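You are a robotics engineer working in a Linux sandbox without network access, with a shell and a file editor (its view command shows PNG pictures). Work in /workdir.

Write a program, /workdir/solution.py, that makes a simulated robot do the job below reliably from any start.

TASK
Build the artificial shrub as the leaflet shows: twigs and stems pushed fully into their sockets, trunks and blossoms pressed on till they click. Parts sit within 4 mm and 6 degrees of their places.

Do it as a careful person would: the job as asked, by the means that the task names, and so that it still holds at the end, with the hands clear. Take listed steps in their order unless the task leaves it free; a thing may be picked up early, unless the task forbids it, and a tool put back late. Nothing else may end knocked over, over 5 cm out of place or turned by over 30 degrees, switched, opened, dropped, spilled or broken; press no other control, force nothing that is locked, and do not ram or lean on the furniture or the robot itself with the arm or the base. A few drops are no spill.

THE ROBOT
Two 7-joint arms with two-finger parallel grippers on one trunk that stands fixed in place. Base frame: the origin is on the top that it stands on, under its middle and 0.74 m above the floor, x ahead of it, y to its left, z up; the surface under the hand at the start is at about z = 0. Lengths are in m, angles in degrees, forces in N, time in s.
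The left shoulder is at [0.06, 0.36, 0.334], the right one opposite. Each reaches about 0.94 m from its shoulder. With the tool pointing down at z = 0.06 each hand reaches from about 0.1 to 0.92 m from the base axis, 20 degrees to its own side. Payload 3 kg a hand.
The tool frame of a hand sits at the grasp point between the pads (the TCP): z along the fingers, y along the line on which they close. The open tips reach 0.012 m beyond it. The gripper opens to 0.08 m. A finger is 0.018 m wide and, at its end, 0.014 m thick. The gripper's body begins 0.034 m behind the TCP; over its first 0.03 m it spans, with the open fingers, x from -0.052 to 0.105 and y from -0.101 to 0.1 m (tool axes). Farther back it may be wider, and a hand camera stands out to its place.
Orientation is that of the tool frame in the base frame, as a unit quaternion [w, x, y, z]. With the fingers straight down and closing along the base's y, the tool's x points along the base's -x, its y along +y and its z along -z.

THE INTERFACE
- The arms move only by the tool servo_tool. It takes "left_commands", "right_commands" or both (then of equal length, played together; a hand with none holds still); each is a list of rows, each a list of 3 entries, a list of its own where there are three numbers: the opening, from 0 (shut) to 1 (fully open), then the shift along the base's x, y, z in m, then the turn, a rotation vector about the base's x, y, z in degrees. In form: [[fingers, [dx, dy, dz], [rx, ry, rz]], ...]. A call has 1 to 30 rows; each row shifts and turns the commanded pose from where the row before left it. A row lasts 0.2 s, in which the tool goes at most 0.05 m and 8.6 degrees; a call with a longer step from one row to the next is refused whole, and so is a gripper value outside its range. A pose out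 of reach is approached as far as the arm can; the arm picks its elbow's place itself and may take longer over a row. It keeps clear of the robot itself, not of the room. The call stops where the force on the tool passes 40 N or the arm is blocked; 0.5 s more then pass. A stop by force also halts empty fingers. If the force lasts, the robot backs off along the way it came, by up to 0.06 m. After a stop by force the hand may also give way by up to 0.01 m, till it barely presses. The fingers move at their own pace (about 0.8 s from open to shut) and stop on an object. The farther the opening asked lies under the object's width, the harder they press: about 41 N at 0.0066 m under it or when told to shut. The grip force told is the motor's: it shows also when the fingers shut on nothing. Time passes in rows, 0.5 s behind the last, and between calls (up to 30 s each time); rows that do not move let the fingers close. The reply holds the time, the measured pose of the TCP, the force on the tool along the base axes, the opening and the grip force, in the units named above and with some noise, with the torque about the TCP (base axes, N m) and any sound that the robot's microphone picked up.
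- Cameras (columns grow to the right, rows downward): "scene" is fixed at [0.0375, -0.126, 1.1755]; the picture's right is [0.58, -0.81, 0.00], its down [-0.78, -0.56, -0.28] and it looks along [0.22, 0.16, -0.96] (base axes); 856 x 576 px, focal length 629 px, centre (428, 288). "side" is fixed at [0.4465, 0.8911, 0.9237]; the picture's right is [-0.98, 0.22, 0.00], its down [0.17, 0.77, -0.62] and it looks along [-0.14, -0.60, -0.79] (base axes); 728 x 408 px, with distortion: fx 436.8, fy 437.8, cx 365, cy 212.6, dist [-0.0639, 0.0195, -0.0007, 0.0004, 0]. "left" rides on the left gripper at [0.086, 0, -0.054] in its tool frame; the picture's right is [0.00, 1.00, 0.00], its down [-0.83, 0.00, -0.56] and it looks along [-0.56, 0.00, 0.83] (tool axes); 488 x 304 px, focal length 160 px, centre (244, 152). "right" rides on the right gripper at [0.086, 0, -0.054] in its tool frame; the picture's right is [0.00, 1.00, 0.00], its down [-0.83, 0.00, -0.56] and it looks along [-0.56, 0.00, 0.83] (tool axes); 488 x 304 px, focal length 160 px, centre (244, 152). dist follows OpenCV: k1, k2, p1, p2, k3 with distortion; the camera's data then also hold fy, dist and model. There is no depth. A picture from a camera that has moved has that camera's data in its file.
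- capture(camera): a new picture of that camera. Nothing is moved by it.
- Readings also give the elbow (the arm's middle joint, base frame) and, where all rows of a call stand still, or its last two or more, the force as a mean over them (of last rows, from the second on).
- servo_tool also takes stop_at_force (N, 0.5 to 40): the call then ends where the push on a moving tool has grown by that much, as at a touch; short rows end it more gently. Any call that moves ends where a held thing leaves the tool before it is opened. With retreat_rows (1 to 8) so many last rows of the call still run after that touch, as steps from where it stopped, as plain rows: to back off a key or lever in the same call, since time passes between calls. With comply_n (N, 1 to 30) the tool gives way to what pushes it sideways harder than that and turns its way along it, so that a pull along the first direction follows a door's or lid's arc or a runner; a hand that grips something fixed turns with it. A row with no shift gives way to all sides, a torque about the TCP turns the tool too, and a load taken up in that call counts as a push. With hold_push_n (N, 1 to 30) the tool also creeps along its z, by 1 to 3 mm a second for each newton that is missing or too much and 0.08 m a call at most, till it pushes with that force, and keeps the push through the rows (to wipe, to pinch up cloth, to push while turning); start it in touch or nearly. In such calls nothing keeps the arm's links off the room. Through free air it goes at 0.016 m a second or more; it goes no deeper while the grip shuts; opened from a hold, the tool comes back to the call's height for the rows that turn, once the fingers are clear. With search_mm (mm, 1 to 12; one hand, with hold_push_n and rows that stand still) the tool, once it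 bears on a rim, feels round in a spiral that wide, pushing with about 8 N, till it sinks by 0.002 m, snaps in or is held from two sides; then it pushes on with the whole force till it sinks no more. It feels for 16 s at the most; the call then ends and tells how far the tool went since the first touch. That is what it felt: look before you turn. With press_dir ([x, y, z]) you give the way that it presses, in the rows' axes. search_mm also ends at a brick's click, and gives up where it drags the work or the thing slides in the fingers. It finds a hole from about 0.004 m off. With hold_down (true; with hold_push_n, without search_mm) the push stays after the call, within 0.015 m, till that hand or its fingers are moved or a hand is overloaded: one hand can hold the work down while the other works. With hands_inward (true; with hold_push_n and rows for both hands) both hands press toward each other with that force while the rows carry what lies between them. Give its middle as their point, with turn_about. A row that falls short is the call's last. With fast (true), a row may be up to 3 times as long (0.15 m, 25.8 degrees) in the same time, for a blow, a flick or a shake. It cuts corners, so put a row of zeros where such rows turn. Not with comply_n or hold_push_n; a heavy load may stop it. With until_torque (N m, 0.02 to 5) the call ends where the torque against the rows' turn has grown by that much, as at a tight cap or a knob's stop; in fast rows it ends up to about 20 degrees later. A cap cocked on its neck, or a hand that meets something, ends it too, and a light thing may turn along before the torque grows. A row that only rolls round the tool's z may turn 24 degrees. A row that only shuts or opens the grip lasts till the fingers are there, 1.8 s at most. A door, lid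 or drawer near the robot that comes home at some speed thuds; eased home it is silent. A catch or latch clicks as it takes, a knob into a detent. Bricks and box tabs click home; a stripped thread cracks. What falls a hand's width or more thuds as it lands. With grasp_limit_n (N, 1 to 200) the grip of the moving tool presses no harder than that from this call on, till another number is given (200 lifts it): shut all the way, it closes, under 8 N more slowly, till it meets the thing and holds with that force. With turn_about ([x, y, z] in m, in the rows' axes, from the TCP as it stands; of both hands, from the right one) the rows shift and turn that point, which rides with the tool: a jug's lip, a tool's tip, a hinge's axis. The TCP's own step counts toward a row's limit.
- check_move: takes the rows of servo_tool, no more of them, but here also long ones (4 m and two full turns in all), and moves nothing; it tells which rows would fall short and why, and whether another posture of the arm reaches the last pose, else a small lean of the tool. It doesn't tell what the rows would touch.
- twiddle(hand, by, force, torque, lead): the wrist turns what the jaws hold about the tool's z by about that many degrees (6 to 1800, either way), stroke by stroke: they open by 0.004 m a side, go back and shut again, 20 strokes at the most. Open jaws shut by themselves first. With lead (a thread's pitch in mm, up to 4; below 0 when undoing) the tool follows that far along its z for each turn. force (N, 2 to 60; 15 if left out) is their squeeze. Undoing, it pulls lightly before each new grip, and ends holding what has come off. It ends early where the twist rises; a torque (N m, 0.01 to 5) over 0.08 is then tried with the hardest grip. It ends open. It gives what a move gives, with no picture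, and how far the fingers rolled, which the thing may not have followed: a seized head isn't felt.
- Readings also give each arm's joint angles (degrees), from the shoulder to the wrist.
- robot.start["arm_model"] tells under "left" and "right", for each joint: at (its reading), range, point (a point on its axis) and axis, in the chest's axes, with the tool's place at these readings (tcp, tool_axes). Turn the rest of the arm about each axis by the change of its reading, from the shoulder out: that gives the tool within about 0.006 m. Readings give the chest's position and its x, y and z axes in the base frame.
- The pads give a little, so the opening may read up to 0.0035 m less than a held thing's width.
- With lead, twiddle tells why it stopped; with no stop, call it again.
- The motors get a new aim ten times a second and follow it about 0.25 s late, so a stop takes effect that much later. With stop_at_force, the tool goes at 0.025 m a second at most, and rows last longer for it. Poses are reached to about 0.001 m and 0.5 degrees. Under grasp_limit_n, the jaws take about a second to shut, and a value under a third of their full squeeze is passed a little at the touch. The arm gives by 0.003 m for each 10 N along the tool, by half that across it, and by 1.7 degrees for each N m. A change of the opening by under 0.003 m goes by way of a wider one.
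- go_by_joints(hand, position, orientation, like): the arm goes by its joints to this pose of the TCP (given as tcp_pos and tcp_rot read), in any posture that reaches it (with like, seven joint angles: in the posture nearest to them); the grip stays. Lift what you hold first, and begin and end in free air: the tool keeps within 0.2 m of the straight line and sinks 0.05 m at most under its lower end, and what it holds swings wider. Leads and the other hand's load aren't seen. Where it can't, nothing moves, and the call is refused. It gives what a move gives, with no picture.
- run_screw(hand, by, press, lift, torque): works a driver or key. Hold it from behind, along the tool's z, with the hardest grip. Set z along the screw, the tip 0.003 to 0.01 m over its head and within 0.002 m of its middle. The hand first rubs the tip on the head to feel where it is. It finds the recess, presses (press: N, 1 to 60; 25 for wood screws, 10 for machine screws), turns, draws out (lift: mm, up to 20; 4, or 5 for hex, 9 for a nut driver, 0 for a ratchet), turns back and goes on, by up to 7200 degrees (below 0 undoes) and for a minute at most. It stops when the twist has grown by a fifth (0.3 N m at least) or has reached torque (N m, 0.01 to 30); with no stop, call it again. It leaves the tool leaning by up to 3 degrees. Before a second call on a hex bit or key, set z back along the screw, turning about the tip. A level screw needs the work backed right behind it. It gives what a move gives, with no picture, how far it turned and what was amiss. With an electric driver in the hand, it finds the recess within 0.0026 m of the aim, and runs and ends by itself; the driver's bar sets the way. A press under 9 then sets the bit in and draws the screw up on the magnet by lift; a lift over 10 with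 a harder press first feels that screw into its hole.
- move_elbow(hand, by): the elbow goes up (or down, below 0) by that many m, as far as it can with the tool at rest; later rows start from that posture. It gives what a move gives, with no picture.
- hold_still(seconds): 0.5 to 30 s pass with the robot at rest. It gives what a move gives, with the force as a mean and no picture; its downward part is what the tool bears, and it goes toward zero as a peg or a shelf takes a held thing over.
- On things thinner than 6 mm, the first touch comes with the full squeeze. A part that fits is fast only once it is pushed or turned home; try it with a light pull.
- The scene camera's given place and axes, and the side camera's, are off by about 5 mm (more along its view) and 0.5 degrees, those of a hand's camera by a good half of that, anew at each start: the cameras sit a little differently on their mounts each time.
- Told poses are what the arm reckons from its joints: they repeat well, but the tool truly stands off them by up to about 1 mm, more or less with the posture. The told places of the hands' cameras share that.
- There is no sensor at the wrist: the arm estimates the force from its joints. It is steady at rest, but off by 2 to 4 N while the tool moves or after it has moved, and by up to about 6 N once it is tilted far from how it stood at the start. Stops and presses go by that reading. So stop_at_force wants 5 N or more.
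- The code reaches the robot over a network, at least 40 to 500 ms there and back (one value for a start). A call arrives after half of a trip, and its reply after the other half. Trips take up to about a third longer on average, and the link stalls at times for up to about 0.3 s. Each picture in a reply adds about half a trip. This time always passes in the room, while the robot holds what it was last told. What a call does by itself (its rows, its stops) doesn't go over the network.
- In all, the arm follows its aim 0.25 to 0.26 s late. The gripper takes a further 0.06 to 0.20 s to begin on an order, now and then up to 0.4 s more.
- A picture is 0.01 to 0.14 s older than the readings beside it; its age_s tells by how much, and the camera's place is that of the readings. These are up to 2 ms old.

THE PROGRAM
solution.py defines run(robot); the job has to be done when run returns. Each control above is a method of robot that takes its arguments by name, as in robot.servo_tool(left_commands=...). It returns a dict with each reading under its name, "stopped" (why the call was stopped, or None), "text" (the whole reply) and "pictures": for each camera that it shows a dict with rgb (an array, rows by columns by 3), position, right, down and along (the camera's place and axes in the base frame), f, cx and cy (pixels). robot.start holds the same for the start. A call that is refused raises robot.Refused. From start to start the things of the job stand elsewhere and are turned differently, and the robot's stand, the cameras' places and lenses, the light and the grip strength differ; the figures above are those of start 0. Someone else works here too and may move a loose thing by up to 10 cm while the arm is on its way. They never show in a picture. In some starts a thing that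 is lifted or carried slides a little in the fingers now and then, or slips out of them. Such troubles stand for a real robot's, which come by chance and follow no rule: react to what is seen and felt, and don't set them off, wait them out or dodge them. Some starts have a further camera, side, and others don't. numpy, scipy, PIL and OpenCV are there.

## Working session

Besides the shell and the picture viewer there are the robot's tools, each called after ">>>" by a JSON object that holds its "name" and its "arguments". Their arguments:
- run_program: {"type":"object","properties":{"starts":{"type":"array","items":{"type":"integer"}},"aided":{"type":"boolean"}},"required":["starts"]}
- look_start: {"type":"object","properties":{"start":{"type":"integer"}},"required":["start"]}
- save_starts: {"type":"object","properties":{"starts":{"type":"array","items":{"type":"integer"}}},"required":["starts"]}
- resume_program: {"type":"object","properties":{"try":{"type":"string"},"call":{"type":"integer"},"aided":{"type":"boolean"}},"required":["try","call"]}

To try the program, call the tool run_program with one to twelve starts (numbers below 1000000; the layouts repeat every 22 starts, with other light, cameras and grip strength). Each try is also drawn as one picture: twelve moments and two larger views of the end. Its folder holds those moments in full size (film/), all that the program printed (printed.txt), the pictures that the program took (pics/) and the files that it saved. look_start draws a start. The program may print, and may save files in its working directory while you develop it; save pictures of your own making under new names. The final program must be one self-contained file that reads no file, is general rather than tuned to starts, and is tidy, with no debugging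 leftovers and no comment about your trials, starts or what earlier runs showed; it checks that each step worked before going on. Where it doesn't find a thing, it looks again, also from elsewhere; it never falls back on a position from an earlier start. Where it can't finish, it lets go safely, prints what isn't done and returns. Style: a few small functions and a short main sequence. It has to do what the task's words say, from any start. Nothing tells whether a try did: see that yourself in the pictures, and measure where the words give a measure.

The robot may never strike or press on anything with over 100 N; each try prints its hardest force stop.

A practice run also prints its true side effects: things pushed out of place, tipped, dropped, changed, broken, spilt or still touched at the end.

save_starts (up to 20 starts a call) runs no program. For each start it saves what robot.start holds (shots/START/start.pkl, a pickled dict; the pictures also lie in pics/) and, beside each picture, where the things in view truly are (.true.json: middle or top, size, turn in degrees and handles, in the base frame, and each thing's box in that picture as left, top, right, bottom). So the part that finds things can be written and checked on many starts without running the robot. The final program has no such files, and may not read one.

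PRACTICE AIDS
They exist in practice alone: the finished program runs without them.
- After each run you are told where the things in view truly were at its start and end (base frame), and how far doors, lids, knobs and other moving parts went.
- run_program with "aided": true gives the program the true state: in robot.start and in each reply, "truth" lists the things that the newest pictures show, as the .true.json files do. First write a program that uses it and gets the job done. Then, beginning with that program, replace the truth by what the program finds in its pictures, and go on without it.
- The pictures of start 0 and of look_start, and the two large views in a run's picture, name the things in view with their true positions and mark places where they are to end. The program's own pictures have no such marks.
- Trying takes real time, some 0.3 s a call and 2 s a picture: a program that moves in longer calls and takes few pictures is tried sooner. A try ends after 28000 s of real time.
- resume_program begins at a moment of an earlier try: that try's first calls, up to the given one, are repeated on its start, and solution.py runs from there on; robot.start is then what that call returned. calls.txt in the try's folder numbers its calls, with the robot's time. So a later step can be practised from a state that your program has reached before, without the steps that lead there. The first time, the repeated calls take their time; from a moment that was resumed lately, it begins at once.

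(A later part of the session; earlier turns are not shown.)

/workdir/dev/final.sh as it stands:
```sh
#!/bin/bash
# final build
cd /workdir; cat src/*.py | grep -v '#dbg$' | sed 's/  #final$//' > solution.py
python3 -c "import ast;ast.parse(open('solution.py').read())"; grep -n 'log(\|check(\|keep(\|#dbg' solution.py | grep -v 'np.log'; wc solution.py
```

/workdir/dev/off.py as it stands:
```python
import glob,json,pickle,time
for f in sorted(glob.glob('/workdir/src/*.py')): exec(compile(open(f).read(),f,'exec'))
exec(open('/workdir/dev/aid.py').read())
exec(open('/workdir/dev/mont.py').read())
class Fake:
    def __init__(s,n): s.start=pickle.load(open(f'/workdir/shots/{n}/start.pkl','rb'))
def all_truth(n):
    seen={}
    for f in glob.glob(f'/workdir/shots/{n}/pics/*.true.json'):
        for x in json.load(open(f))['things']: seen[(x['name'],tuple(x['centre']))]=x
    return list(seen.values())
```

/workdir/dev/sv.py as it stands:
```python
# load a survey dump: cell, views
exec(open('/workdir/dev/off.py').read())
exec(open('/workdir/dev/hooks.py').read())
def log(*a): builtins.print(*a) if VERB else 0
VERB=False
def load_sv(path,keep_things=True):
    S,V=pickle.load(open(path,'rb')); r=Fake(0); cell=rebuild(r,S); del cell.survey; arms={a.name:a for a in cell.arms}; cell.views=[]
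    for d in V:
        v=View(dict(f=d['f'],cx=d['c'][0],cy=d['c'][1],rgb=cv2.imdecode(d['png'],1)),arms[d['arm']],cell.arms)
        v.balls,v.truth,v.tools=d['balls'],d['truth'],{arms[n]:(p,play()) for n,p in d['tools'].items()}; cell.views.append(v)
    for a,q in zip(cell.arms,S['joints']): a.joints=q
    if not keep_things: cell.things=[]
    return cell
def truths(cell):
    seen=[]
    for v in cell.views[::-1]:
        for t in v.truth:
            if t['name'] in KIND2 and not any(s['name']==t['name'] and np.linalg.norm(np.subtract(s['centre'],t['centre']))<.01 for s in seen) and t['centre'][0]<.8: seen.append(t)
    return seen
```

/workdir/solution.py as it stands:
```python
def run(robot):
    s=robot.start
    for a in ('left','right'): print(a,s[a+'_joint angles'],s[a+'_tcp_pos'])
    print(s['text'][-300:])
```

```bash
cd /workdir; cat src/6_cell* src/7_planning*
```

```text
# ---------------------------------------------------------------- looking round

PARK = np.array([-80.0, -20, 0, 115, 0, 85, 0])
SURVEY = (0.55, 0.1), (0.36, 0.1), (0.17, 0.1), (0.36, 0.34), (0.55, 0.34), (0.55, 0.58), (0.36, 0.58), (0.17, 0.62)
ABOVE_ALL = 0.265
DIRECTIONS = np.array([(turn(Z, heading) @ turn(Y, -rise))[:3, 0] for rise in (48, 60, 72, 84) for heading in range(0, 360, 20)])
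# How far a thing may be off, in mm and degrees: one that stands on the table, one that only slides on it, one in its seat.
STANDING = (4, 4, 0.01), (0.001, 0.001, 4)
SLIDING = (4, 4, 0.01), (0.001, 0.001, 0.2)
SEATED = (0.5, 0.5, 1), (3, 3, 5)


def aimed(eye, target, roll):
    """Pose of a camera at the eye that looks at the target."""
    along = unit(target - eye)
    right = unit(np.cross(along, Z + 0.001 * X))
    pose = shift(*eye)
    pose[:3, :3] = np.c_[right, np.cross(along, right), along]
    return pose @ turn(Z, roll)


def turn_to_slot(planter, views):
    """Turn the planter till its slot runs the way that the edges on the boss do, and covers the dark patch there."""
    def light(pose):
        slot = carry(pose, fill(SLOT, 0.001))[None]
        return sum(sample(view.logs(), view.project(slot)[0]).mean() for view in views)

    grid, vote = np.mgrid[-0.012:0.012:0.00025, -0.012:0.012:0.00025], 0
    top = carry(planter.at(), np.dstack([*grid, np.full(grid[0].shape, SLOT[0, 2])]))
    for view in views:
        patch = cv2.GaussianBlur(sample(np.exp(view.logs()), view.project(top)[0]).mean(2), (0, 0), 2)
        slopes = np.dstack(np.gradient(patch))[np.hypot(*grid) < 0.009] @ (1, 1j)
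        accord = np.average(np.exp(4j * np.angle(slopes)), weights=abs(slopes) ** 2 + 1e-9)
        vote += accord * abs(accord) ** 5
    planter.local = min((planter.local @ turn(Z, np.degrees(np.angle(vote)) / 4 + spin) for spin in (0, 90)), key=light)
    log('slot', np.degrees(np.arctan2(*planter.local[1::-1, 0])))  #dbg


class Cell:
    """The robot and all that it knows of the things on its table."""

    def __init__(self, robot):
        self.robot, self.things, self.views, self.cleared = robot, [], [], False
        self.arms = [Arm(robot, 'left'), Arm(robot, 'right')]

    def other(self, arm):
        return self.arms[arm is self.arms[0]]

    def all(self, kind):
        return [thing for thing in self.things if thing.kind == kind]

    def planter(self):
        return self.all('planter')[0]

    def loose(self, *kinds):
        return [thing for thing in self.things if thing.kind in kinds and not thing.parent]

    def parts_near(self, thing, reach):
        """The other loose parts round a thing, the nearest first."""
        distances = {part: np.linalg.norm(part.middle() - thing.middle()) for part in self.loose(*PARTS) if part is not thing}
        return [part for part in sorted(distances, key=distances.get) if distances[part] < reach]

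    def missing(self, kinds):
        return [kind for kind in kinds for _ in range(STOCK[kind] - len(self.all(kind)))]

    def obstacles(self, arm, without=(), also=(), floor=0.0, dared=0.0, other_stays=False):
        """What the arm has to keep clear of. The other arm counts as parked, unless it stays or holds something."""
        other = self.other(arm)
        clouds = [thing.cloud() for thing in [*self.things, *also] if thing not in (*without, arm.load)]
        balls = other.all_balls(other.joints if other_stays or other.load else PARK, berth=BERTH - 0.004)
        return Obstacles(np.vstack(clouds + [-Z]), np.vstack([POLE + (0, 0, 0, 0.009), balls]), floor, dared)

    def snap(self, arm):
        reply = self.robot.capture(camera=arm.name)
        view = View(reply['pictures'][arm.name], arm, self.arms)
        keep(self, view, reply)  #dbg
        return view

    def park(self, arm):
        """Fold an empty arm out of the way. Its hand keeps up, clear of what may have fallen on the table."""
        if not arm.load and np.abs(arm.joints - PARK).max() > 12:
            balls = placed(arm.pose, arm.own_balls())
            floor = np.clip((balls[:, 2] - balls[:, 3]).min() - 0.03, 0, 0.12) if self.things else ABOVE_ALL
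            arm.travel(PARK, self.obstacles(arm, floor=floor, other_stays=True))

    def look_from(self, arm, eyes, target, obstacles, dip=14):
        """A view of the target from the first of the eyes that the hand's camera gets to, or None."""
        patience = 4
        for eye in eyes:
            poses = [aimed(eye, target, roll) @ turn(X, -dip) @ inverse(arm.camera.local) for roll in range(0, 360, 45)]
            plan = cheapest(arm.plan([pose], arm.own_balls(), obstacles, 0.012) for pose in poses) if patience else None
            if plan:
                try:
                    arm.travel(plan.posture, obstacles, effort=300)
                    return self.snap(arm)
                except NoWay:
                    log('  look: no way')  #dbg
                    patience -= 1
        return None

    def look_round(self, target, distance):
        """Views of a place from above and from different sides, by each hand."""
        views = []
        for arm in self.arms[::-1]:
            self.park(self.other(arm))
            obstacles, directions = self.obstacles(arm), DIRECTIONS
            for _ in range(3):
                directions = sorted(directions, key=lambda d: angle(d, arm.camera.at()[:3, 3] - target))
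                views.append(self.look_from(arm, [target + distance * d for d in directions], target, obstacles))
                directions = [d for d in directions if angle(d, arm.camera.at()[:3, 3] - target) > 45]
        return list(filter(None, views))

    def fly_over(self):
        """Views of the whole table from above, each time from somewhat different places."""
        self.views, stray = [], 0.05 if self.things else 0.02
        for arm in self.arms:
            if not self.things:
                arm.glide(shift(z=max(ABOVE_ALL + 0.095 - arm.pose[2, 3], 0)) @ arm.pose)
            elif arm.pose[2, 3] < ABOVE_ALL + 0.095:
                self.park(arm)
        for arm in self.arms:
            self.park(self.other(arm))
            side, views, obstacles = np.sign(arm.shoulder[1]), [], self.obstacles(arm, floor=ABOVE_ALL)
            for x, y in SURVEY[::int(side)] + RANDOM.uniform(-stray, stray, (len(SURVEY), 2)):
                target = np.array([0.6 * x + 0.13, side * (0.7 * y + 0.1), 0])
                views.append(self.look_from(arm, [np.array([x, side * y, z]) for z in (0.41, 0.5)], target, obstacles, 0))
            if not any(views):
                raise Trouble(f'the {arm.name} hand gets no view of the table')
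            self.views += filter(None, views)
            arm.grey = np.median(np.vstack([view.table_logs() for view in views if view]), axis=0)

    def find(self, *kinds, least_share=CLEAR):
        if self.missing(kinds):
            self.things += Volume(self.views, self.things).pick_out(self.missing(kinds), least_share)

    def find_planter(self):
        """Find the planter. If it was moved, what is built on it has moved along."""
        if not self.all('planter'):
            self.find('planter')
            if not self.all('planter'):
                raise Trouble('the planter is not to be seen')
            return self.calibrate(self.views, (7, 5, 4, 3, 2))
        planter = self.planter()
        if settle(nearest(self.views, planter), planter, self.things, spread=SLIDING) < FAIR:
            moved = Volume(self.views, []).best_shift(planter.with_riders(self.things)) @ planter.local
            settle(nearest(self.views, planter), planter, self.things, [moved @ turn(Z, spin) for spin in (0, 15, -15, 30, -30)], STANDING)

    def calibrate(self, views, reaches):
        """Find how the cameras sit on the hands, from how the things look in the views."""
        free = {thing: STANDING if thing.stands() else (3, 5) for thing in self.loose(*STOCK) if thing.kind != 'leaflet'}
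        share = fit(views, list(free), self.things, {**free, **{arm.camera: (5, 0.4) for arm in self.arms}}, reaches)
        log('calibrated %.2f' % share, *[(arm.camera.local[:3, 3] * 1000).round(1) for arm in self.arms])  #dbg

    def check_seats(self):
        """Note which parts have come out of their seats, in part or altogether."""
        for thing in [thing for thing in self.things if thing.seat]:
            before = thing.local
            share = settle(nearest(self.views, thing), thing, self.things, spins_of(thing) * (thing.kind in LEAFY), SEATED)
            log('  seat', thing.kind, '%.2f' % share, (twist_of(inverse(thing.home) @ thing.local) * ([1000] * 3 + [57] * 3)).round(1))  #dbg
            if share > CLEAR and thing.kind in LEAFY and not thing.is_home() and thing.with_riders(self.things) == [thing]:
                thing.loosen()
            elif share < PLAIN and thing in self.things and (strays := Volume(self.views, self.things).pick_out([thing.kind], FAIR)):
                self.things = [other for other in self.things if other not in thing.with_riders(self.things)] + strays
            elif share < CLEAR or thing.kind not in LEAFY:
                thing.local = before

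    def survey(self):
        """Look over the table: check what is known, and find what is not."""
        self.fly_over()
        self.find_planter()
        for thing in self.loose(*STOCK.keys() - {'planter', 'leaflet'}):
            if settle(nearest(self.views, thing), thing, self.things, spread=STANDING if thing.stands() else (4, 6)) < CLEAR:
                self.things.remove(thing)
        self.check_seats()
        for least_share in (CLEAR, FAIR, FAIR):
            self.find('twig', 'ring', 'stem', 'blossom', least_share=least_share)
            self.find('twig block', 'stem block', 'trunk block', 'lower', 'upper', 'leaflet', least_share=least_share)
        if open_seats(self.things, 'lower'):
            planter = self.planter()
            close = self.look_round(carry(planter.at(), SLOT.mean(0)), 0.17)
            self.calibrate(self.views + close, (3, 2, 2))
            turn_to_slot(planter, close)


# ---------------------------------------------------------------- planning

Grasp = namedtuple('Grasp', 'pose width cost')
Pick = namedtuple('Pick', 'cost thing arm grasp posture seat', defaults=[None])
ALL_ROUND, ACROSS, ALONG = range(0, 360, 15), (0, 180), (90, 270)
ASKEW = [heading + off for heading in ALONG for off in (15, -15, 30, -30)]
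# Where each part may be held: the height, how far the TCP stays short of the axis, the headings, and the width there.
# By its top a part can be put in. Held askew it is only carried; held by its foot it is passed to the other hand.
HANDLES = {
    'top': {'ring': [(0.018, 0, ALL_ROUND, 0.055)],
            'lower': [(0.095, 0, ALONG, 0.0206)],
            'twig': [(0.133, 0, ALONG, 0.0235), (0.137, 0, ALONG, 0.027)],
            'upper': [(0.07, 0, ALL_ROUND, 0.015), (0.074, 0.005, ALL_ROUND, 0.015), (0.072, 0.008, ALONG, 0.015)],
            'stem': [(0.081, 0, ALL_ROUND, 0.01), (0.081, 0.005, ALL_ROUND, 0.01)],
            'blossom': [(0.019, 0, ALL_ROUND, 0.044), (0.017, 0.007, ALL_ROUND, 0.044)]},
    'askew': {'lower': [(0.097, 0, ASKEW, 0.0235)]},
    'foot': {'lower': [(0.025, 0.004, ALL_ROUND, 0.023), (0.01, 0.004, ACROSS, 0.008), (0.01, 0.004, ALONG, 0.013)],
             'twig': [(0.032, 0.004, ALL_ROUND, 0.012)],
             'upper': [(0.004, 0.005, ALONG, 0.013), (0.004, 0.005, ACROSS, 0.008), (0.026, 0.005, ALL_ROUND, 0.018)],
             'stem': [(0.032, 0.005, ALL_ROUND, 0.012)],
             'blossom': [(0.001, 0.004, ALL_ROUND, 0.023)]}}
# The handles with the tilts of the hand against the part's axis, in the order in which they are tried.
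BY_TOP = [('top', tilts) for tilts in ((0, 15), (30,), (45,), (60,))]
ANYHOW = BY_TOP + [('askew', (0, 15, 30, 45, 60)), ('foot', (90, 105, 120)), ('foot', (135, 150, 165, 180)),
                   ('top', (75, 90)), ('foot', (45, 60, 75))]
EXTRA_OPENING, APPROACH, RUN_UP, MARGIN = 0.02, 0.055, 0.03, 0.003


def backed(pose, distance):
    return pose @ shift(z=-distance)


def bulk(kind, pose):
    """How wide the part is where the fingers pass on their way to this grasp."""
    x, y, z = carry(inverse(pose), CLOUDS[kind]).T
    return 2 * abs(y[(abs(x) < 0.0105) & (z < 0.0125)]).max()


@functools.cache
def grasp_families(kind, end, tilts):
    """The grasps at this end of a part with the hand tilted so, in families that are alike at the seat."""
    families = {}
    for rank, (height, short, headings, width) in enumerate(HANDLES[end].get(kind, ())):
        def pose_at(heading, tilt):
            return backed(shift(z=height) @ turn(Z, heading) @ DOWN @ turn(Y, tilt), short)

        balls, handle = hand_balls(width), bulk(kind, pose_at(headings[0], 0)) if end == 'top' else width
        for heading, tilt in itertools.product(headings, {*tilts, *np.negative(tilts)} - {-180}):
            pose = pose_at(heading, tilt)
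            body = placed(pose, balls[balls[:, 2] < -0.03])
            if bulk(kind, pose) < handle + 0.004 and gap_between(body, part_balls(kind)) > -0.002:
                key = rank, tilt, heading % 180 * (kind in KEYED and end == 'top')
                families.setdefault(key, []).append(Grasp(pose, width, abs(tilt) / 50 * (end != 'foot') + rank))
    return list(families.values())


def way_up(thing):
    """The shift that frees a part from where it stands."""
    pose = thing.at()
    in_hole = thing.sunk or pose[2, 3] > 0.004 and pose[2, 2] > 0.9
    return shift(*(0.028 * pose[:3, 2] if in_hole else 0.012 * Z))


def best_pick(arm, thing, family, obstacles):
    """The best way to take a part with a grasp of this family, or None."""
    tools = thing.at() @ np.array([grasp.pose for grasp in family])
    balls, picks = hand_balls(family[0].width + EXTRA_OPENING), []
    room = obstacles.gap(placed(tools, balls))
    for i in np.argsort(-room + RANDOM.uniform(0, 0.004, len(tools))):
        tool, grasp = tools[i], family[i]
        if len(picks) == 4 or room[i] < MARGIN or any(a is arm and np.abs(g.pose - grasp.pose).max() < 0.2 for a, g in thing.tried):
            continue
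        away = backed(way_up(thing) @ tool, APPROACH)
        plan = arm.plan([backed(tool, APPROACH), tool, way_up(thing) @ tool, away], balls, obstacles, MARGIN)
        if plan and obstacles.gap(placed(away @ inverse(grasp.pose), part_balls(thing.kind))) > 0:
            picks.append(Pick(plan.cost + grasp.cost, thing, arm, grasp, plan.posture))
    return cheapest(picks)


def easiest_pick(cell, thing, tiers, arms=None, without=(), **options):
    """A way to take a part with a grasp of the first tier that has one, or None."""
    obstacles = {arm: cell.obstacles(arm, [thing, *without], **options) for arm in arms or cell.arms}
    picks = (cheapest(best_pick(arm, thing, family, obstacles[arm]) for arm in obstacles
                      for family in grasp_families(thing.kind, *tier)) for tier in tiers)
    return next(filter(None, picks), None)


def place_plan(arm, kind, seat, grasp, obstacles, margin=MARGIN):
    """The best way to put a part that is held so into its seat, tagged with the part's spin, or None."""
    depth, balls, plans = JOINTS[kind].depth, hand_balls(grasp.width + EXTRA_OPENING), []
    for spin in ACROSS if kind in KEYED else ALL_ROUND:
        poses = [seat.at() @ turn(Z, spin) @ shift(z=z) @ grasp.pose for z in (depth + RUN_UP, depth, 0)]
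        plans.append(arm.plan(poses + [backed(poses[-1], APPROACH)], balls, obstacles, margin - 0.003 * (kind == 'ring'), spin))
    return cheapest(plans)


def choose(cell, things, tiers=BY_TOP):
    """The pick and seat for the next step, with the hand as little tilted as can be.

    Where there is a choice of parts, the hardest seat comes first.
    """
    kind = things[0].kind
    seats, found = open_seats(cell.things, kind), []
    obstacles = {(arm, thing): cell.obstacles(arm, [thing]) for arm in cell.arms for thing in things}
    for tier in tiers:
        options = {seat: [] for seat in seats}
        for arm, family in itertools.product(cell.arms, grasp_families(kind, *tier) if seats else ()):
            pick = cheapest(best_pick(arm, thing, family, obstacles[arm, thing]) for thing in things)
            for seat in seats if pick else ():
                if plan := place_plan(arm, kind, seat, pick.grasp, obstacles[arm, pick.thing]):
                    options[seat].append(pick._replace(cost=pick.cost + plan.cost, seat=seat))
        found += [cheapest(options[seat]) for seat in seats if options[seat]]
        seats = [seat for seat in seats if not options[seat]]
    return max(found, key=lambda pick: pick.cost, default=None)


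def is_hemmed_in(cell, thing):
    """Whether a loose part will be hard to get at beside the shrub when its turn comes."""
    kinds = PARTS[:PARTS.index(thing.kind) + 1]
    ghosts = [Thing(ghost.kind, ghost.at() @ turn(Z, spin) @ np.diag((1.2, 1.2, 1.1, 1)))
              for ghost in yet_to_come(cell.things) if ghost.kind in kinds for spin in (0, 45, 90)]
    then = dict(without=cell.loose(*kinds), also=ghosts)
    if easiest_pick(cell, thing, BY_TOP[:2], **then):
        return False
    return bool(easiest_pick(cell, thing, BY_TOP[:2])) or not easiest_pick(cell, thing, BY_TOP[2:], **then)


def any_pick(cell, thing, without=()):
    """Any way to take a part, if need be closer by the robot's body than usual."""
    picks = (easiest_pick(cell, thing, ANYHOW, without=without, dared=dared) for dared in (0, 0.005, 0.012))
    return next(filter(None, picks), None)


def in_the_way(cell, thing):
    """A neighbour that has to go before this part can be taken, or None."""
    near = cell.parts_near(thing, 0.25)
    if near and any_pick(cell, thing, near):
        return next((near[i] for i in range(len(near)) if any_pick(cell, thing, near[:i + 1])), None)
    return None


def free_spots(cell, arm):
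    """Places on the table within the arm's reach that have room round them, the best first."""
    middle = cell.planter().at()[:3, 3]
    spots = np.mgrid[0.12:0.6:0.03, -0.48:0.5:0.03].reshape(2, -1).T + (0, middle[1])
    points = np.vstack([thing.cloud() for thing in cell.things + yet_to_come(cell.things) if thing is not arm.load])
    room = cKDTree(points[:, :2]).query(spots)[0]
    for foot in [a.shoulder for a in cell.arms] + [POLE[0]]:
        room = np.minimum(room, np.linalg.norm(spots - foot[:2], axis=1) - 0.13)
    merit = np.minimum(room, 0.11) - 0.1 * np.linalg.norm(spots - middle[:2], axis=1)
    return [spots[i] for i in np.argsort(-merit) if room[i] > 0.05 and np.linalg.norm(spots[i] - arm.shoulder[:2]) < 0.85]


def aside_plans(cell, arm):
    """Ways to set the load down on the table, tagged with the tool's pose: upright, else with the hand pointing down."""
    obstacles, spots, balls = cell.obstacles(arm), free_spots(cell, arm), hand_balls(arm.width + EXTRA_OPENING)
    lowest = min(carry(DOWN @ arm.held(), CORNERS[arm.load.kind])[:, 2].min(), -0.016)
    for tool, spot in itertools.product((inverse(arm.held()), shift(z=-lowest) @ DOWN), spots):
        tools = [shift(*spot) @ turn(Z, spin) @ tool for spin in ALL_ROUND[::2]]
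        if plan := cheapest(arm.plan([shift(z=RUN_UP) @ t, t, backed(t, APPROACH)], balls, obstacles, MARGIN, t) for t in tools):
            yield plan


def offer_plans(cell, arm):
    """Ways to hold the load out toward the other arm, high over the table, the best first."""
    obstacles, side = cell.obstacles(arm), np.sign(arm.shoulder[1])
    poses = [shift(0.42, 0, 0.42) @ turn(X, side * lean) @ turn(Z, spin) for lean in (50, 90) for spin in ALL_ROUND[::3]]
    plans = [arm.plan([pose @ inverse(arm.held())], arm.own_balls(), obstacles, 0.03) for pose in poses]
    return sorted(filter(None, plans), key=lambda plan: plan.cost)
```

```bash
cd /workdir; cat src/8_job*; cat dev/hooks.py dev/ck.py
```

```text
# ---------------------------------------------------------------- handling

SQUEEZE = {'ring': 15, 'blossom': 20}
CLICK_FORCE = {'lower': 22, 'upper': 22, 'blossom': 8}
TOUCH_FORCE = 4.5
# Offsets at which a joint is tried: in mm toward the hand's camera and across, and a turn in degrees.
PROBES = ((0, 0, 0), (1.2, 0, 0), (-1.2, 0, 0), (0, 1.1, 0), (0, -1.1, 0), (0.6, 0, 2.5), (-0.6, 0, -2.5), (2.4, 0, 0),
          (-2.4, 0, 0), (1.4, 1.6, 0), (-1.4, -1.6, 0), (1.4, -1.6, 0), (-1.4, 1.6, 0))
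# How far, in mm and degrees, each thing may be off its place on the shrub, and a part off its place in the fingers.
LEEWAY = {'planter': ((1, 1, 0.01), (0.01, 0.01, 0.2)), 'lower': (0.15, 0.15), 'upper': (0.15, 0.15), 'stem': (0.3, 3)}
IN_HAND = (0.2, 0.2, 0.2), (0.5, 1, 1)
# How a part may have slid in the fingers, in the tool frame.
SLIDES = ([turn(Y, degrees) for degrees in (12, -12, 25, -25, 40, -40)]
          + [shift(x, 0, z) for x, z in ((0, 0.007), (0, 0.014), (0, -0.007), (0.007, 0), (-0.007, 0))])


def look_at_loose(cell, views, thing):
    if settle(views, thing, cell.things, spread=((2, 2, 0.3), (0.5, 0.5, 3)) if thing.stands() else (1.5, 2)) < FAINT:
        raise Trouble(f'the {thing.kind} is not where it was')
    check(cell, thing, 'loose')  #dbg


def look_at_load(cell, arm):
    """A view of the load, which may have slid in the fingers or out of them."""
    view, thing = cell.snap(arm), arm.load
    before, thing.local, arm.grip.local = thing.local, arm.held(), np.eye(4)
    guesses = [slide @ thing.local for slide in SLIDES] + spins_of(thing)[:4]
    if arm.width < 0.003 or settle([view], thing, cell.things, guesses, (2, 3), enough=0.38) < PLAIN:
        thing.local = before
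        raise Trouble(f'the {thing.kind} is not in the fingers as it was')
    slid = twist_of(thing.local @ inverse(before))
    log('  in hand', (slid * ([1000] * 3 + [57] * 3)).round(1))  #dbg
    check(cell, thing, 'held')  #dbg
    if np.linalg.norm(slid[:3]) < 0.002 and np.linalg.norm(slid[3:]) < 0.06:
        thing.local = before
    return view


def look_at_seated(cell, arm, thing):
    share = settle([cell.snap(arm)], thing, cell.things, spins_of(thing) * (thing.kind in LEAFY), SEATED)
    log('  seated %.2f' % share, (twist_of(inverse(thing.home) @ thing.local) * ([1000] * 3 + [57] * 3)).round(1))  #dbg
    check(cell, thing, 'seated')  #dbg
    if share < FAINT or not thing.is_home():
        thing.local = thing.home
        raise Trouble(f'the {thing.kind} is not seen in its seat')


def pick_up(cell, pick):
    """Take a part from where it stands, or from the other hand."""
    _, thing, arm, grasp, posture, _ = pick
    other = cell.other(arm)
    log('PICK', thing.kind, thing.at()[:3, 3].round(3), arm.name, 'tilt %.0f' % np.degrees(np.arctan2(-grasp.pose[2, 0], -grasp.pose[2, 2])), 'h %.0f' % (1000 * grasp.pose[2, 3]), 'cost %.1f' % pick.cost, pick.seat and pick.seat.at()[:3, 2].round(1))  #dbg
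    cell.park(other)
    arm.set_fingers(grasp.width + EXTRA_OPENING)
    thing.tried.append((arm, grasp))
    arm.travel(posture, cell.obstacles(arm))
    views = [cell.snap(arm)]
    look_at_loose(cell, views, thing)
    arm.glide(backed(thing.at() @ grasp.pose, 0.04))
    arm.glide(thing.at() @ grasp.pose, 0.012)
    look_at_loose(cell, views + [cell.snap(arm)], thing)
    arm.set_fingers(0, grasp_limit_n=SQUEEZE.get(thing.kind, 40))
    log('  width', arm.width, 'F', arm.force)  #dbg
    if abs(arm.width - grasp.width) > 0.005:
        raise Trouble(f'the fingers did not close on the {thing.kind} as they should')
    lifted, held = way_up(thing) @ arm.at(), inverse(arm.at()) @ thing.at()
    thing.local = shift(y=-(held @ grasp.pose)[1, 3]) @ held
    thing.parent, thing.sunk, arm.load, arm.grip.local = arm.grip, 0, thing, np.eye(4)
    if other.load:
        let_go(other)
        cell.park(other)
    else:
        arm.glide(lifted, 0.008)
        arm.glide(backed(lifted, APPROACH), 0.02)
    look_at_load(cell, arm)


def let_go(arm):
    """Open the fingers and draw the hand back."""
    if arm.load and arm.load.parent is arm.grip:
        arm.load.loosen()
    arm.load = None
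    arm.set_fingers(arm.width + EXTRA_OPENING)
    arm.glide(backed(arm.at(), APPROACH), 0.015)


def measure(cell, views, arm, seat):
    """Find where the load and its seat are."""
    hosts = [frame for frame, _ in seat.parent.chain()]
    free = {arm.grip: IN_HAND, **{host: LEEWAY[host.kind] for host in hosts}}
    share = fit(views, [arm.load] + hosts, cell.things, free, (4, 3, 2, 2))
    offset = inverse(seat.at()) @ arm.load.at()  #dbg
    log('  measured %.2f' % share, (offset[:3, 3] * 1000).round(1), 'tilt %.1f' % angle(offset[:3, 2], Z), 'grip', (twist_of(arm.grip.local) * ([1000] * 3 + [57] * 3)).round(1))  #dbg
    check(cell, arm.load, 'measured', views, seat.parent)  #dbg
    if share < PLAIN:
        raise Trouble(f'the {arm.load.kind} and its seat are not seen well')


def height_over(seat, thing):
    return (inverse(seat.at()) @ thing.at())[2, 3]


def press_home(arm, seat):
    """Push the load along its seat's axis, step by step. Tells whether it went all the way, and clicked if it should."""
    kind, inward, force_before = arm.load.kind, -seat.at()[:3, 2], arm.force
    depth, told = JOINTS[kind].depth, height_over(seat, arm.load) - arm.lag() @ inward
    for goal in [depth - 0.001, depth - 0.003, depth - 0.005, *np.arange(0.003, -0.012, -0.0015)]:
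        clicked = 'snap' in arm.servo(inward * (told - goal), rows=int((told - goal) / 0.0025) + 1)['text']
        force = max((force_before - arm.force) @ inward, STIFFNESS * arm.lag() @ inward)
        told, height = goal, height_over(seat, arm.load)
        log('    push to %.1f F %.1f lag %.1f' % (height * 1000, (force_before - arm.force) @ inward, 1000 * arm.lag() @ inward))  #dbg
        if clicked or force > (CLICK_FORCE.get(kind, TOUCH_FORCE) if height < 0.004 else TOUCH_FORCE) or height < -0.004:
            break
    log('  ended at %.1f' % (height * 1000), 'F %.1f' % force, clicked)  #dbg
    return clicked if kind in CLICK_FORCE else abs(height) < 0.004 and force > TOUCH_FORCE


def put_in(cell, arm, seat):
    """Bring the load to its seat, line it up by sight, and push it home; feel round for the hole if it is missed."""
    thing, depth, obstacles = arm.load, JOINTS[arm.load.kind].depth, cell.obstacles(arm)
    plan = place_plan(arm, thing.kind, seat, Grasp(inverse(arm.held()), arm.width, 0), obstacles, MARGIN - 0.003)
    if not plan:
        raise Trouble(f'the {thing.kind} cannot be brought to its seat as it is held')

    def line_up(gap, probe=(0, 0, 0)):
        pose = seat.at() @ turn(Z, plan.tag + probe[2]) @ shift(z=depth + gap)
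        toward_camera = np.degrees(np.arctan2(*carry(inverse(pose), arm.camera.at()[:3, 3])[1::-1]))
        arm.glide(pose @ shift(*carry(turn(Z, toward_camera), (*probe[:2], 0)) / 1000) @ inverse(arm.held()), 0.012)

    arm.travel(plan.posture, obstacles)
    views = [look_at_load(cell, arm)]
    if settle(views, cell.planter(), cell.things, spread=SLIDING, enough=0) < PLAIN:
        raise Trouble('the planter is not where it was')
    for gap in (0.012, 0.004):
        measure(cell, views, arm, seat)
        line_up(gap)
        views.append(cell.snap(arm))
    for probe in PROBES:
        measure(cell, views, arm, seat)
        line_up(0.003, probe)
        if press_home(arm, seat):
            thing.mount(seat, plan.tag)
            let_go(arm)
            return look_at_seated(cell, arm, thing)
        arm.glide(shift(*seat.at()[:3, 2] * (depth + 0.005 - height_over(seat, thing))) @ arm.at(), 0.004)
        views = [look_at_load(cell, arm)]
    line_up(RUN_UP)
    raise Trouble(f'the {thing.kind} does not go home')


def set_aside(cell, arm, suits=lambda thing: True):
    """Set the load down on a free spot of the table, one that suits if there is any."""
    thing, plans = arm.load, list(itertools.islice(aside_plans(cell, arm), 12))
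    if not plans:
        raise Trouble(f'there is no place to set the {thing.kind} down')
    plan = next((plan for plan in plans if suits(Thing(thing.kind, plan.tag @ arm.held()))), plans[0])
    log('ASIDE', thing.kind, (plan.tag @ arm.held())[:3, 2:].T.round(3).tolist(), len(plans))  #dbg
    arm.travel(plan.posture, cell.obstacles(arm))
    arm.glide(shift(z=RUN_UP - 0.005) @ plan.tag)
    arm.servo((plan.tag[2, 3] - 0.001 - arm.pose[2, 3]) * Z, rows=12, stop_at_force=8)
    thing.tried, thing.moves = [], thing.moves + 1
    let_go(arm)
    look_at_loose(cell, [cell.snap(arm)], thing)


def hand_over(cell, giver):
    """Pass the load to the other hand, which takes it by its top. Returns that hand's arm."""
    thing, taker = giver.load, cell.other(giver)
    for plan in offer_plans(cell, giver)[:5]:
        giver.travel(plan.posture, cell.obstacles(giver))
        look_at_load(cell, giver)
        if pick := easiest_pick(cell, thing, BY_TOP[:2], [taker]):
            pick_up(cell, pick)
            return taker
    raise Trouble(f'the {thing.kind} cannot be passed to the other hand')


def move_aside(cell, thing, suits=lambda thing: True, waiting=()):
    """Stand a loose part on a free spot, after any that are in its way. Tells whether it could be got at."""
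    while not (pick := any_pick(cell, thing)):
        neighbour = in_the_way(cell, thing)
        if not neighbour or neighbour in waiting or not move_aside(cell, neighbour, waiting=(*waiting, thing)):
            return False
        waiting = (*waiting, neighbour)
    pick_up(cell, pick)
    by_foot = pick.grasp.pose[2, 3] < HANDLES['top'][thing.kind][0][0] - 0.01
    set_aside(cell, hand_over(cell, pick.arm) if by_foot else pick.arm, suits)
    return True


# ---------------------------------------------------------------- the job

SETBACKS = 16


def make_way(cell, wanted):
    """Give a part that cannot be taken straight to its seat a better place, or else one that stands by the planter."""
    def suits(moved):
        return moved.kind != wanted[0].kind or choose(cell, [moved], BY_TOP[:2])

    for thing in sorted(dict.fromkeys(wanted + cell.parts_near(cell.planter(), 0.2)), key=lambda thing: thing.moves):
        if thing.moves < 4 and move_aside(cell, thing, suits):
            return
    for thing in wanted:
        thing.tried = []
    raise Trouble(f'no {wanted[0].kind} can be got at')


def add_part(cell, kind):
    """Put the next part of this kind on the shrub, or do what has to come before that."""
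    if kind == 'twig' and not cell.cleared:
        for thing in cell.parts_near(cell.planter(), 0.32):
            if is_hemmed_in(cell, thing):
                move_aside(cell, thing)
        cell.cleared = True
    parts = cell.loose(kind)
    if not parts:
        raise Trouble(f'no loose {kind} is to be seen')
    pick = choose(cell, parts)
    if not pick:
        return make_way(cell, parts)
    pick_up(cell, pick)
    put_in(cell, pick.arm, pick.seat)


def empty_hands(cell):
    """Set down what the hands still hold, and open fingers that have closed on something else."""
    for arm in sorted(cell.arms, key=lambda arm: bool(arm.load)):
        if arm.load:
            arm.set_fingers(0, stop_at_force=40)
        if arm.load and arm.width > 0.003:
            cell.park(cell.other(arm))
            set_aside(cell, arm)
        elif arm.load:
            cell.things.remove(arm.load)
            arm.load = None
            arm.set_fingers(EXTRA_OPENING)
        elif not arm.opening:
            let_go(arm)


def still_to_do(cell):
    """The kinds of the parts that the shrub lacks, in the leaflet's order."""
    return [ghost.kind for ghost in yet_to_come(cell.things)] if cell.things else list(PARTS)


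def build(cell):
    """Go through the leaflet's steps. Look over everything before that, after it, and after each setback."""
    for setbacks in range(SETBACKS):
        try:
            empty_hands(cell)
            cell.survey()
            if not still_to_do(cell):
                return
            if setbacks < 2 and (missing := cell.missing([*PARTS, 'leaflet'])):
                raise Trouble(f'no {missing[0]} is to be seen')
            for _ in range(30):
                if still_to_do(cell):
                    checkpoint(cell)  #dbg
                    add_part(cell, still_to_do(cell)[0])
        except Trouble as trouble:
            print(f'Setback: {trouble}.')


def stand_clear(cell):
    try:
        empty_hands(cell)
        for arm in sorted(cell.arms, key=lambda arm: arm.pose[2, 3]):
            cell.park(arm)
    except Trouble as trouble:
        print(f'The hands stay where they are: {trouble}.')
        for arm in cell.arms:
            arm.set_fingers(arm.width + EXTRA_OPENING, stop_at_force=40)


def run(robot):
    cell = Cell(robot)  #final
    cell = restore(robot)  #dbg
    build(cell)
    stand_clear(cell)
    print(f'Not put on: {", ".join(still_to_do(cell))}.' if still_to_do(cell) else 'The shrub is built.')
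# ---- development hooks
import os, io, base64, zlib
KIND2={**KIND,**{k:k for k in('twig block','stem block','trunk block','leaflet')}}
STATE={'n':0,'truth':[],'calls':0,'ck':0}
class Counter:
    def __init__(s,robot): s.r=robot; s.start=robot.start; s.Refused=robot.Refused
    def __getattr__(s,name):
        f=getattr(s.r,name)
        def g(**k):
            rep=f(**k); STATE['calls']+=1; STATE['clock']=rep.get('clock',STATE.get('clock',0))
            t=extra_text(rep)
            if name!='capture' and name!='check_move' and ('heard' in t or rep.get('stopped') or 'reach' in t): log('      reply',name,t[:200])
            return rep
        return g
def keep(cell,view,reply):
    view.truth=reply.get('truth',[]); STATE['truth']=view.truth; STATE['last']=view; STATE['n']+=1; view.n=STATE['n']
def true_of(thing,truth):
    c=thing.at()[:3,3]+thing.at()[:3,2]*HEIGHT.get(thing.kind,0)/2
    t=min((t for t in truth if KIND2.get(t['name'])==thing.kind),key=lambda t:np.linalg.norm(t['centre']-c),default=None)
    return '' if not t else '%s err %s tilt %.0f/%d'%(thing.kind,((c-t['centre'])*1000).round(1),angle(thing.at()[:3,2],Z),t['tilt'])
def overlay2(v,wanted,things,centre,half=50,k=4):
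    c=v.project(centre)[0]; o=np.round(np.clip(c,0,v.size)-half); M=np.array([[k,0,-k*(o[0]-.5)-.5],[0,k,-k*(o[1]-.5)-.5]])
    im=cv2.warpAffine((255*(v.image[...,::-1]/255)**.55).astype(np.uint8),M,(2*half*k,)*2,flags=cv2.INTER_CUBIC)
    for th,col,ol in v.outlines(wanted,things):
        for p in v.project(carry(th.at(v),ol[:,:3]))[0]: cv2.circle(im,tuple(((p-o)*k).astype(int)),1,(255,255,0) if th is wanted[0] else (0,255,255),-1)
    return im
def check(cell,thing,tag,views=None,host=None):
    views=(views or [STATE['last']])[-2:]; truth=[t for v in views for t in v.truth]
    if truth: log('      ',tag,true_of(thing,truth),'|',true_of(host,truth) if host else '')
    ims=[overlay2(v,[thing]+([host] if host else []),cell.things,thing.at(v)[:3,3]+thing.at(v)[:3,2]*(.012 if host else HEIGHT[thing.kind]/2),*((50,4) if host else(100,2))) for v in views]
    cv2.imwrite('v%03d_%s.jpg'%(STATE['n'],thing.kind),np.hstack(ims))
def state_of(cell):
    grips=[a.grip for a in cell.arms]
    ix=lambda p:None if p is None else ('arm',grips.index(p)) if p in grips else cell.things.index(p)
    return dict(things=[(t.kind,t.local,ix(t.parent),t.sunk,t.seat and [i for i,s in enumerate(JOINTS[t.kind][1]) if s is t.seat.local][0],t.home,t.moves) for t in cell.things],cleared=cell.cleared,
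        arms=[(a.camera.local,a.grey,a.opening) for a in cell.arms],model=cell.robot.start['arm_model'],chest=cell.robot.start['chest position'],calls=STATE['calls'],n=STATE['n'],ck=STATE['ck'],joints=[a.joints for a in cell.arms])
def checkpoint(cell):
    STATE['ck']+=1; pickle.dump(state_of(cell),open('ck%02d.pkl'%STATE['ck'],'wb')); log('CHECKPOINT',STATE['ck'],'call',STATE['calls'])
    if STATE['ck']==1: log('things',len(cell.things),'missing',cell.missing(STOCK))
RESUME=None
def restore(robot):
    robot=Counter(robot)
    if not RESUME: return Cell(robot)
    return rebuild(robot,pickle.loads(zlib.decompress(base64.b64decode(RESUME))))
def rebuild(robot,S):
    pic=dict(position=[0,0,0],right=X,down=Y,along=Z)
    robot.start={**robot.start,'arm_model':S['model'],'chest position':S['chest'],'pictures':dict(left=pic,right=pic)}; cell=Cell(robot); STATE.update(calls=S['calls'],n=S['n'],ck=S['ck']-1)
    for a,(c,g,o) in zip(cell.arms,S['arms']): a.camera.local,a.grey,a.opening=c,g,o
    cell.things=[Thing(k,l) for k,l,*_ in S['things']]
    cell.cleared=S['cleared']; cell.survey=lambda:delattr(cell,'survey')
    for t,(k,l,p,sunk,seat,home,moves) in zip(cell.things,S['things']):
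        t.parent=None if p is None else cell.arms[p[1]].grip if isinstance(p,tuple) else cell.things[p]; t.sunk,t.home,t.moves=sunk,home,moves
        if isinstance(p,tuple): cell.arms[p[1]].load=t
        if seat is not None: t.seat=Frame(JOINTS[k][1][seat],t.parent)
    return cell
import builtins
def log(*a):
    with open('log.txt','a') as f: builtins.print('%4.0f #%d'%(STATE.get('clock',0),STATE['calls']),*a,file=f)
def print(*a): log(*a); builtins.print(*a)
def dump_views(cell,views,name):
    V=[dict(png=cv2.imencode('.png',v.image.astype(np.uint8))[1],arm=v.arm.name,f=v.focal,c=v.centre,balls=v.balls,tools={a.name:p for a,(p,s) in v.tools.items()},truth=v.truth) for v in views]
    pickle.dump((state_of(cell),V),open(name,'wb'))
_fly=Cell.fly_over
def _fly2(s):
    _fly(s); STATE['sv']=STATE.get('sv',0)+1; dump_views(s,s.views,'sv%02d.pkl'%STATE['sv']); log('SURVEY',STATE['sv'],len(s.views),'views')
Cell.fly_over=_fly2
exec(open('/workdir/dev/sv.py').read())
def load_ck(run,n):
    S=pickle.load(open('/workdir/runs/%s/ck%02d.pkl'%(run,n),'rb')); cell=rebuild(Fake(0),S)
    for a,q in zip(cell.arms,S['joints']): a.joints=q; a.aim=a.pose=a.body(q)[0][0]
    return cell
def topview(cell,out,extra=()):
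    im=np.full((800,1500,3),255,np.uint8); px=lambda p:(int(750-p[1]*1000),int(720-p[0]*1000))
    for t in cell.things:
        for p in t.cloud()[::2]: cv2.circle(im,px(p),1,(int(p[2]*900),0,0) if t.kind not in PARTS else (0,int(min(255,p[2]*900)),120),-1)
    for b in [b for a in cell.arms for b in a.body(a.joints)[1][0][:6]]+list(POLE[-11:])+list(extra): cv2.circle(im,px(b),int(b[3]*1000),(150,150,150),1)
    cv2.imwrite(out,im)
def desc(pk):
    if not pk: return None
    g=pk.grasp.pose; T=pk.thing.at()@g
    return '%s %s h%.0f tilt%.0f z%s cost %.1f q%s'%(pk.thing.kind,pk.arm.name,g[2,3]*1000,angle(g[:3,2],-Z),T[:3,2].round(2),pk.cost,pk.posture.round())
```

```bash
cd /workdir; bash dev/final.sh; cat dev/sv.py | head -40; grep -n '' runs/039_start61/log.txt | awk -F'#' '{split($2,a," "); if (a[1]>370 && a[1]<470) print}' | cut -c1-200 | head -70
```

```text
 1608 10095 82756 solution.py
# load a survey dump: cell, views
exec(open('/workdir/dev/off.py').read())
exec(open('/workdir/dev/hooks.py').read())
def log(*a): builtins.print(*a) if VERB else 0
VERB=False
def load_sv(path,keep_things=True):
    S,V=pickle.load(open(path,'rb')); r=Fake(0); cell=rebuild(r,S); del cell.survey; arms={a.name:a for a in cell.arms}; cell.views=[]
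    for d in V:
        v=View(dict(f=d['f'],cx=d['c'][0],cy=d['c'][1],rgb=cv2.imdecode(d['png'],1)),arms[d['arm']],cell.arms)
        v.balls,v.truth,v.tools=d['balls'],d['truth'],{arms[n]:(p,play()) for n,p in d['tools'].items()}; cell.views.append(v)
    for a,q in zip(cell.arms,S['joints']): a.joints=q
    if not keep_things: cell.things=[]
    return cell
def truths(cell):
    seen=[]
    for v in cell.views[::-1]:
        for t in v.truth:
            if t['name'] in KIND2 and not any(s['name']==t['name'] and np.linalg.norm(np.subtract(s['centre'],t['centre']))<.01 for s in seen) and t['centre'][0]<.8: seen.append(t)
    return seen
250: 639 #394 SURVEY 2 16 views
251: 639 #394     settle planter [0.59]
252: 639 #394     settle blossom [0.6]
253: 639 #394     settle blossom [0.54 0.54 0.54 0.54 0.55]
254: 639 #394     settle stem [0.02]
255: 639 #394     settle blossom [0.58]
256: 639 #394     settle stem block [0.7]
257: 639 #394     settle twig block [0.93]
258: 639 #394     settle trunk block [0.78]
259: 639 #394     settle twig [0.63]
260: 639 #394   seat twig 0.63 [-0.3 -0.7  0.5 -2.4  0.2  1.2]
261: 639 #394     settle twig [0.72]
262: 639 #394   seat twig 0.72 [-0.3  0.1 -0.1  1.   2.2 -3.3]
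263: 639 #394     settle twig [0.63]
264: 639 #394   seat twig 0.63 [ -0.2  -0.2  -0.   -2.1   1.2 -10.5]
265: 639 #394     settle twig [0.64]
266: 639 #394   seat twig 0.64 [ 0.1  0.7  0.4  2.  -1.2  4. ]
267: 639 #394     settle ring [0.42 0.43 0.44 0.44 0.42]
268: 639 #394   seat ring 0.42 [ 0.1  0.1  0.9 -1.1 -0.4  2.5]
269: 639 #394     settle stem [0.75]
270: 639 #394   seat stem 0.75 [ 0.2 -0.2  0.4 -0.   0.3 -0. ]
271: 639 #394     settle stem [0.66]
272: 639 #394   seat stem 0.66 [-0.2 -0.1  0.4  0.2  2.3  3.4]
273: 639 #394     settle lower [0.68]
274: 639 #394   seat lower 0.68 [-0.   0.   0.  -0.  -0.  -0.1]
275: 639 #394     settle upper [0.73]
276: 639 #394   seat upper 0.73 [-0.1 -0.   0.  -0.   0.  -0.1]
277: 639 #394    confirm blossom [0.56]
278: 639 #394     settle blossom [0.57 0.39]
279: 639 #394    confirm stem [0.58]
280: 639 #394     settle stem [0.57 0.43]
281: 639 #394 CHECKPOINT 11 call 394
282: 639 #394 PICK stem [0.09  0.066 0.005] left tilt 15 h 86 cost 1.2 None
283: 668 #402     settle stem [0.69]
284: 672 #405     settle stem [0.71]
285: 675 #406   width 0.0096 F [-0.1 -1.3 -0.6]
286: 678 #409     settle stem [0.67]
287: 678 #409   in hand [-0.1 -0.4  0.1 -0.6  0.6 -0.8]
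288: 678 #409 ASIDE stem [[-0.0, -0.0, 1.0], [0.57, 0.15, 0.0]] 12
289: 700 #419     settle stem [0.86]
290: 700 #419 CHECKPOINT 12 call 419
291: 700 #419 PICK stem [0.568 0.15  0.   ] left tilt 15 h 81 cost -0.4 [-0.  -0.7  0.7]
292: 705 #422     settle stem [0.86]
293: 709 #425     settle stem [0.9]
294: 710 #426   width 0.0096 F [-0.5 -2.5  1.8]
295: 714 #429     settle stem [0.84]
296: 714 #429   in hand [-0.3 -0.3 -0.  -0.6 -0.1  0.2]
297: 727 #435     settle stem [0.65]
298: 727 #435   in hand [-0.2 -0.5 -0.2 -1.   0.1  0.3]
299: 727 #435     settle planter [0.07]
300: 727 #435 Setback: the planter is not where it was.
301: 729 #436 ASIDE stem [[0.0, 0.0, 1.0], [0.57, 0.179, -0.0]] 12
302: 740 #441       reply servo_tool stopped in row 12 (left hand): the force on the tool changed by as much as was asked; the commanded pose now lies on the row's line, as far along as the tool got
303: 743 #444     settle stem [0.83]
```

```bash
cd /workdir; sed -n 392,410p runs/039_start61/calls.txt | cut -c1-400; cat runs/039_start61/printed.txt | head -40 | cut -c1-300; ls runs/039_start61 | head -30
```

```text
392 637.0 s capture
393 639.2 s go_by_joints
394 639.6 s capture
395 655.2 s go_by_joints
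396 657.1 s go_by_joints
397 658.1 s servo_tool
398 661.9 s go_by_joints
399 664.1 s go_by_joints
400 666.5 s go_by_joints
401 668.3 s go_by_joints
402 668.7 s capture
403 670.7 s servo_tool
404 672.4 s servo_tool
405 672.9 s capture
406 674.6 s servo_tool
407 675.9 s servo_tool
408 677.5 s servo_tool
409 678.0 s capture
410 683.0 s go_by_joints
Setback: the stem is not where it was.
Setback: the planter is not where it was.
The shrub is built.
calls.txt
ck01.pkl
ck02.pkl
ck03.pkl
ck04.pkl
ck05.pkl
ck06.pkl
ck07.pkl
ck08.pkl
ck09.pkl
ck10.pkl
ck11.pkl
ck12.pkl
ck13.pkl
ck14.pkl
ck15.pkl
ck16.pkl
film
film.png
log.txt
pics
printed.txt
solution.py
sv01.pkl
sv02.pkl
sv03.pkl
sv04.pkl
v023_ring.jpg
v024_ring.jpg
v025_ring.jpg
```

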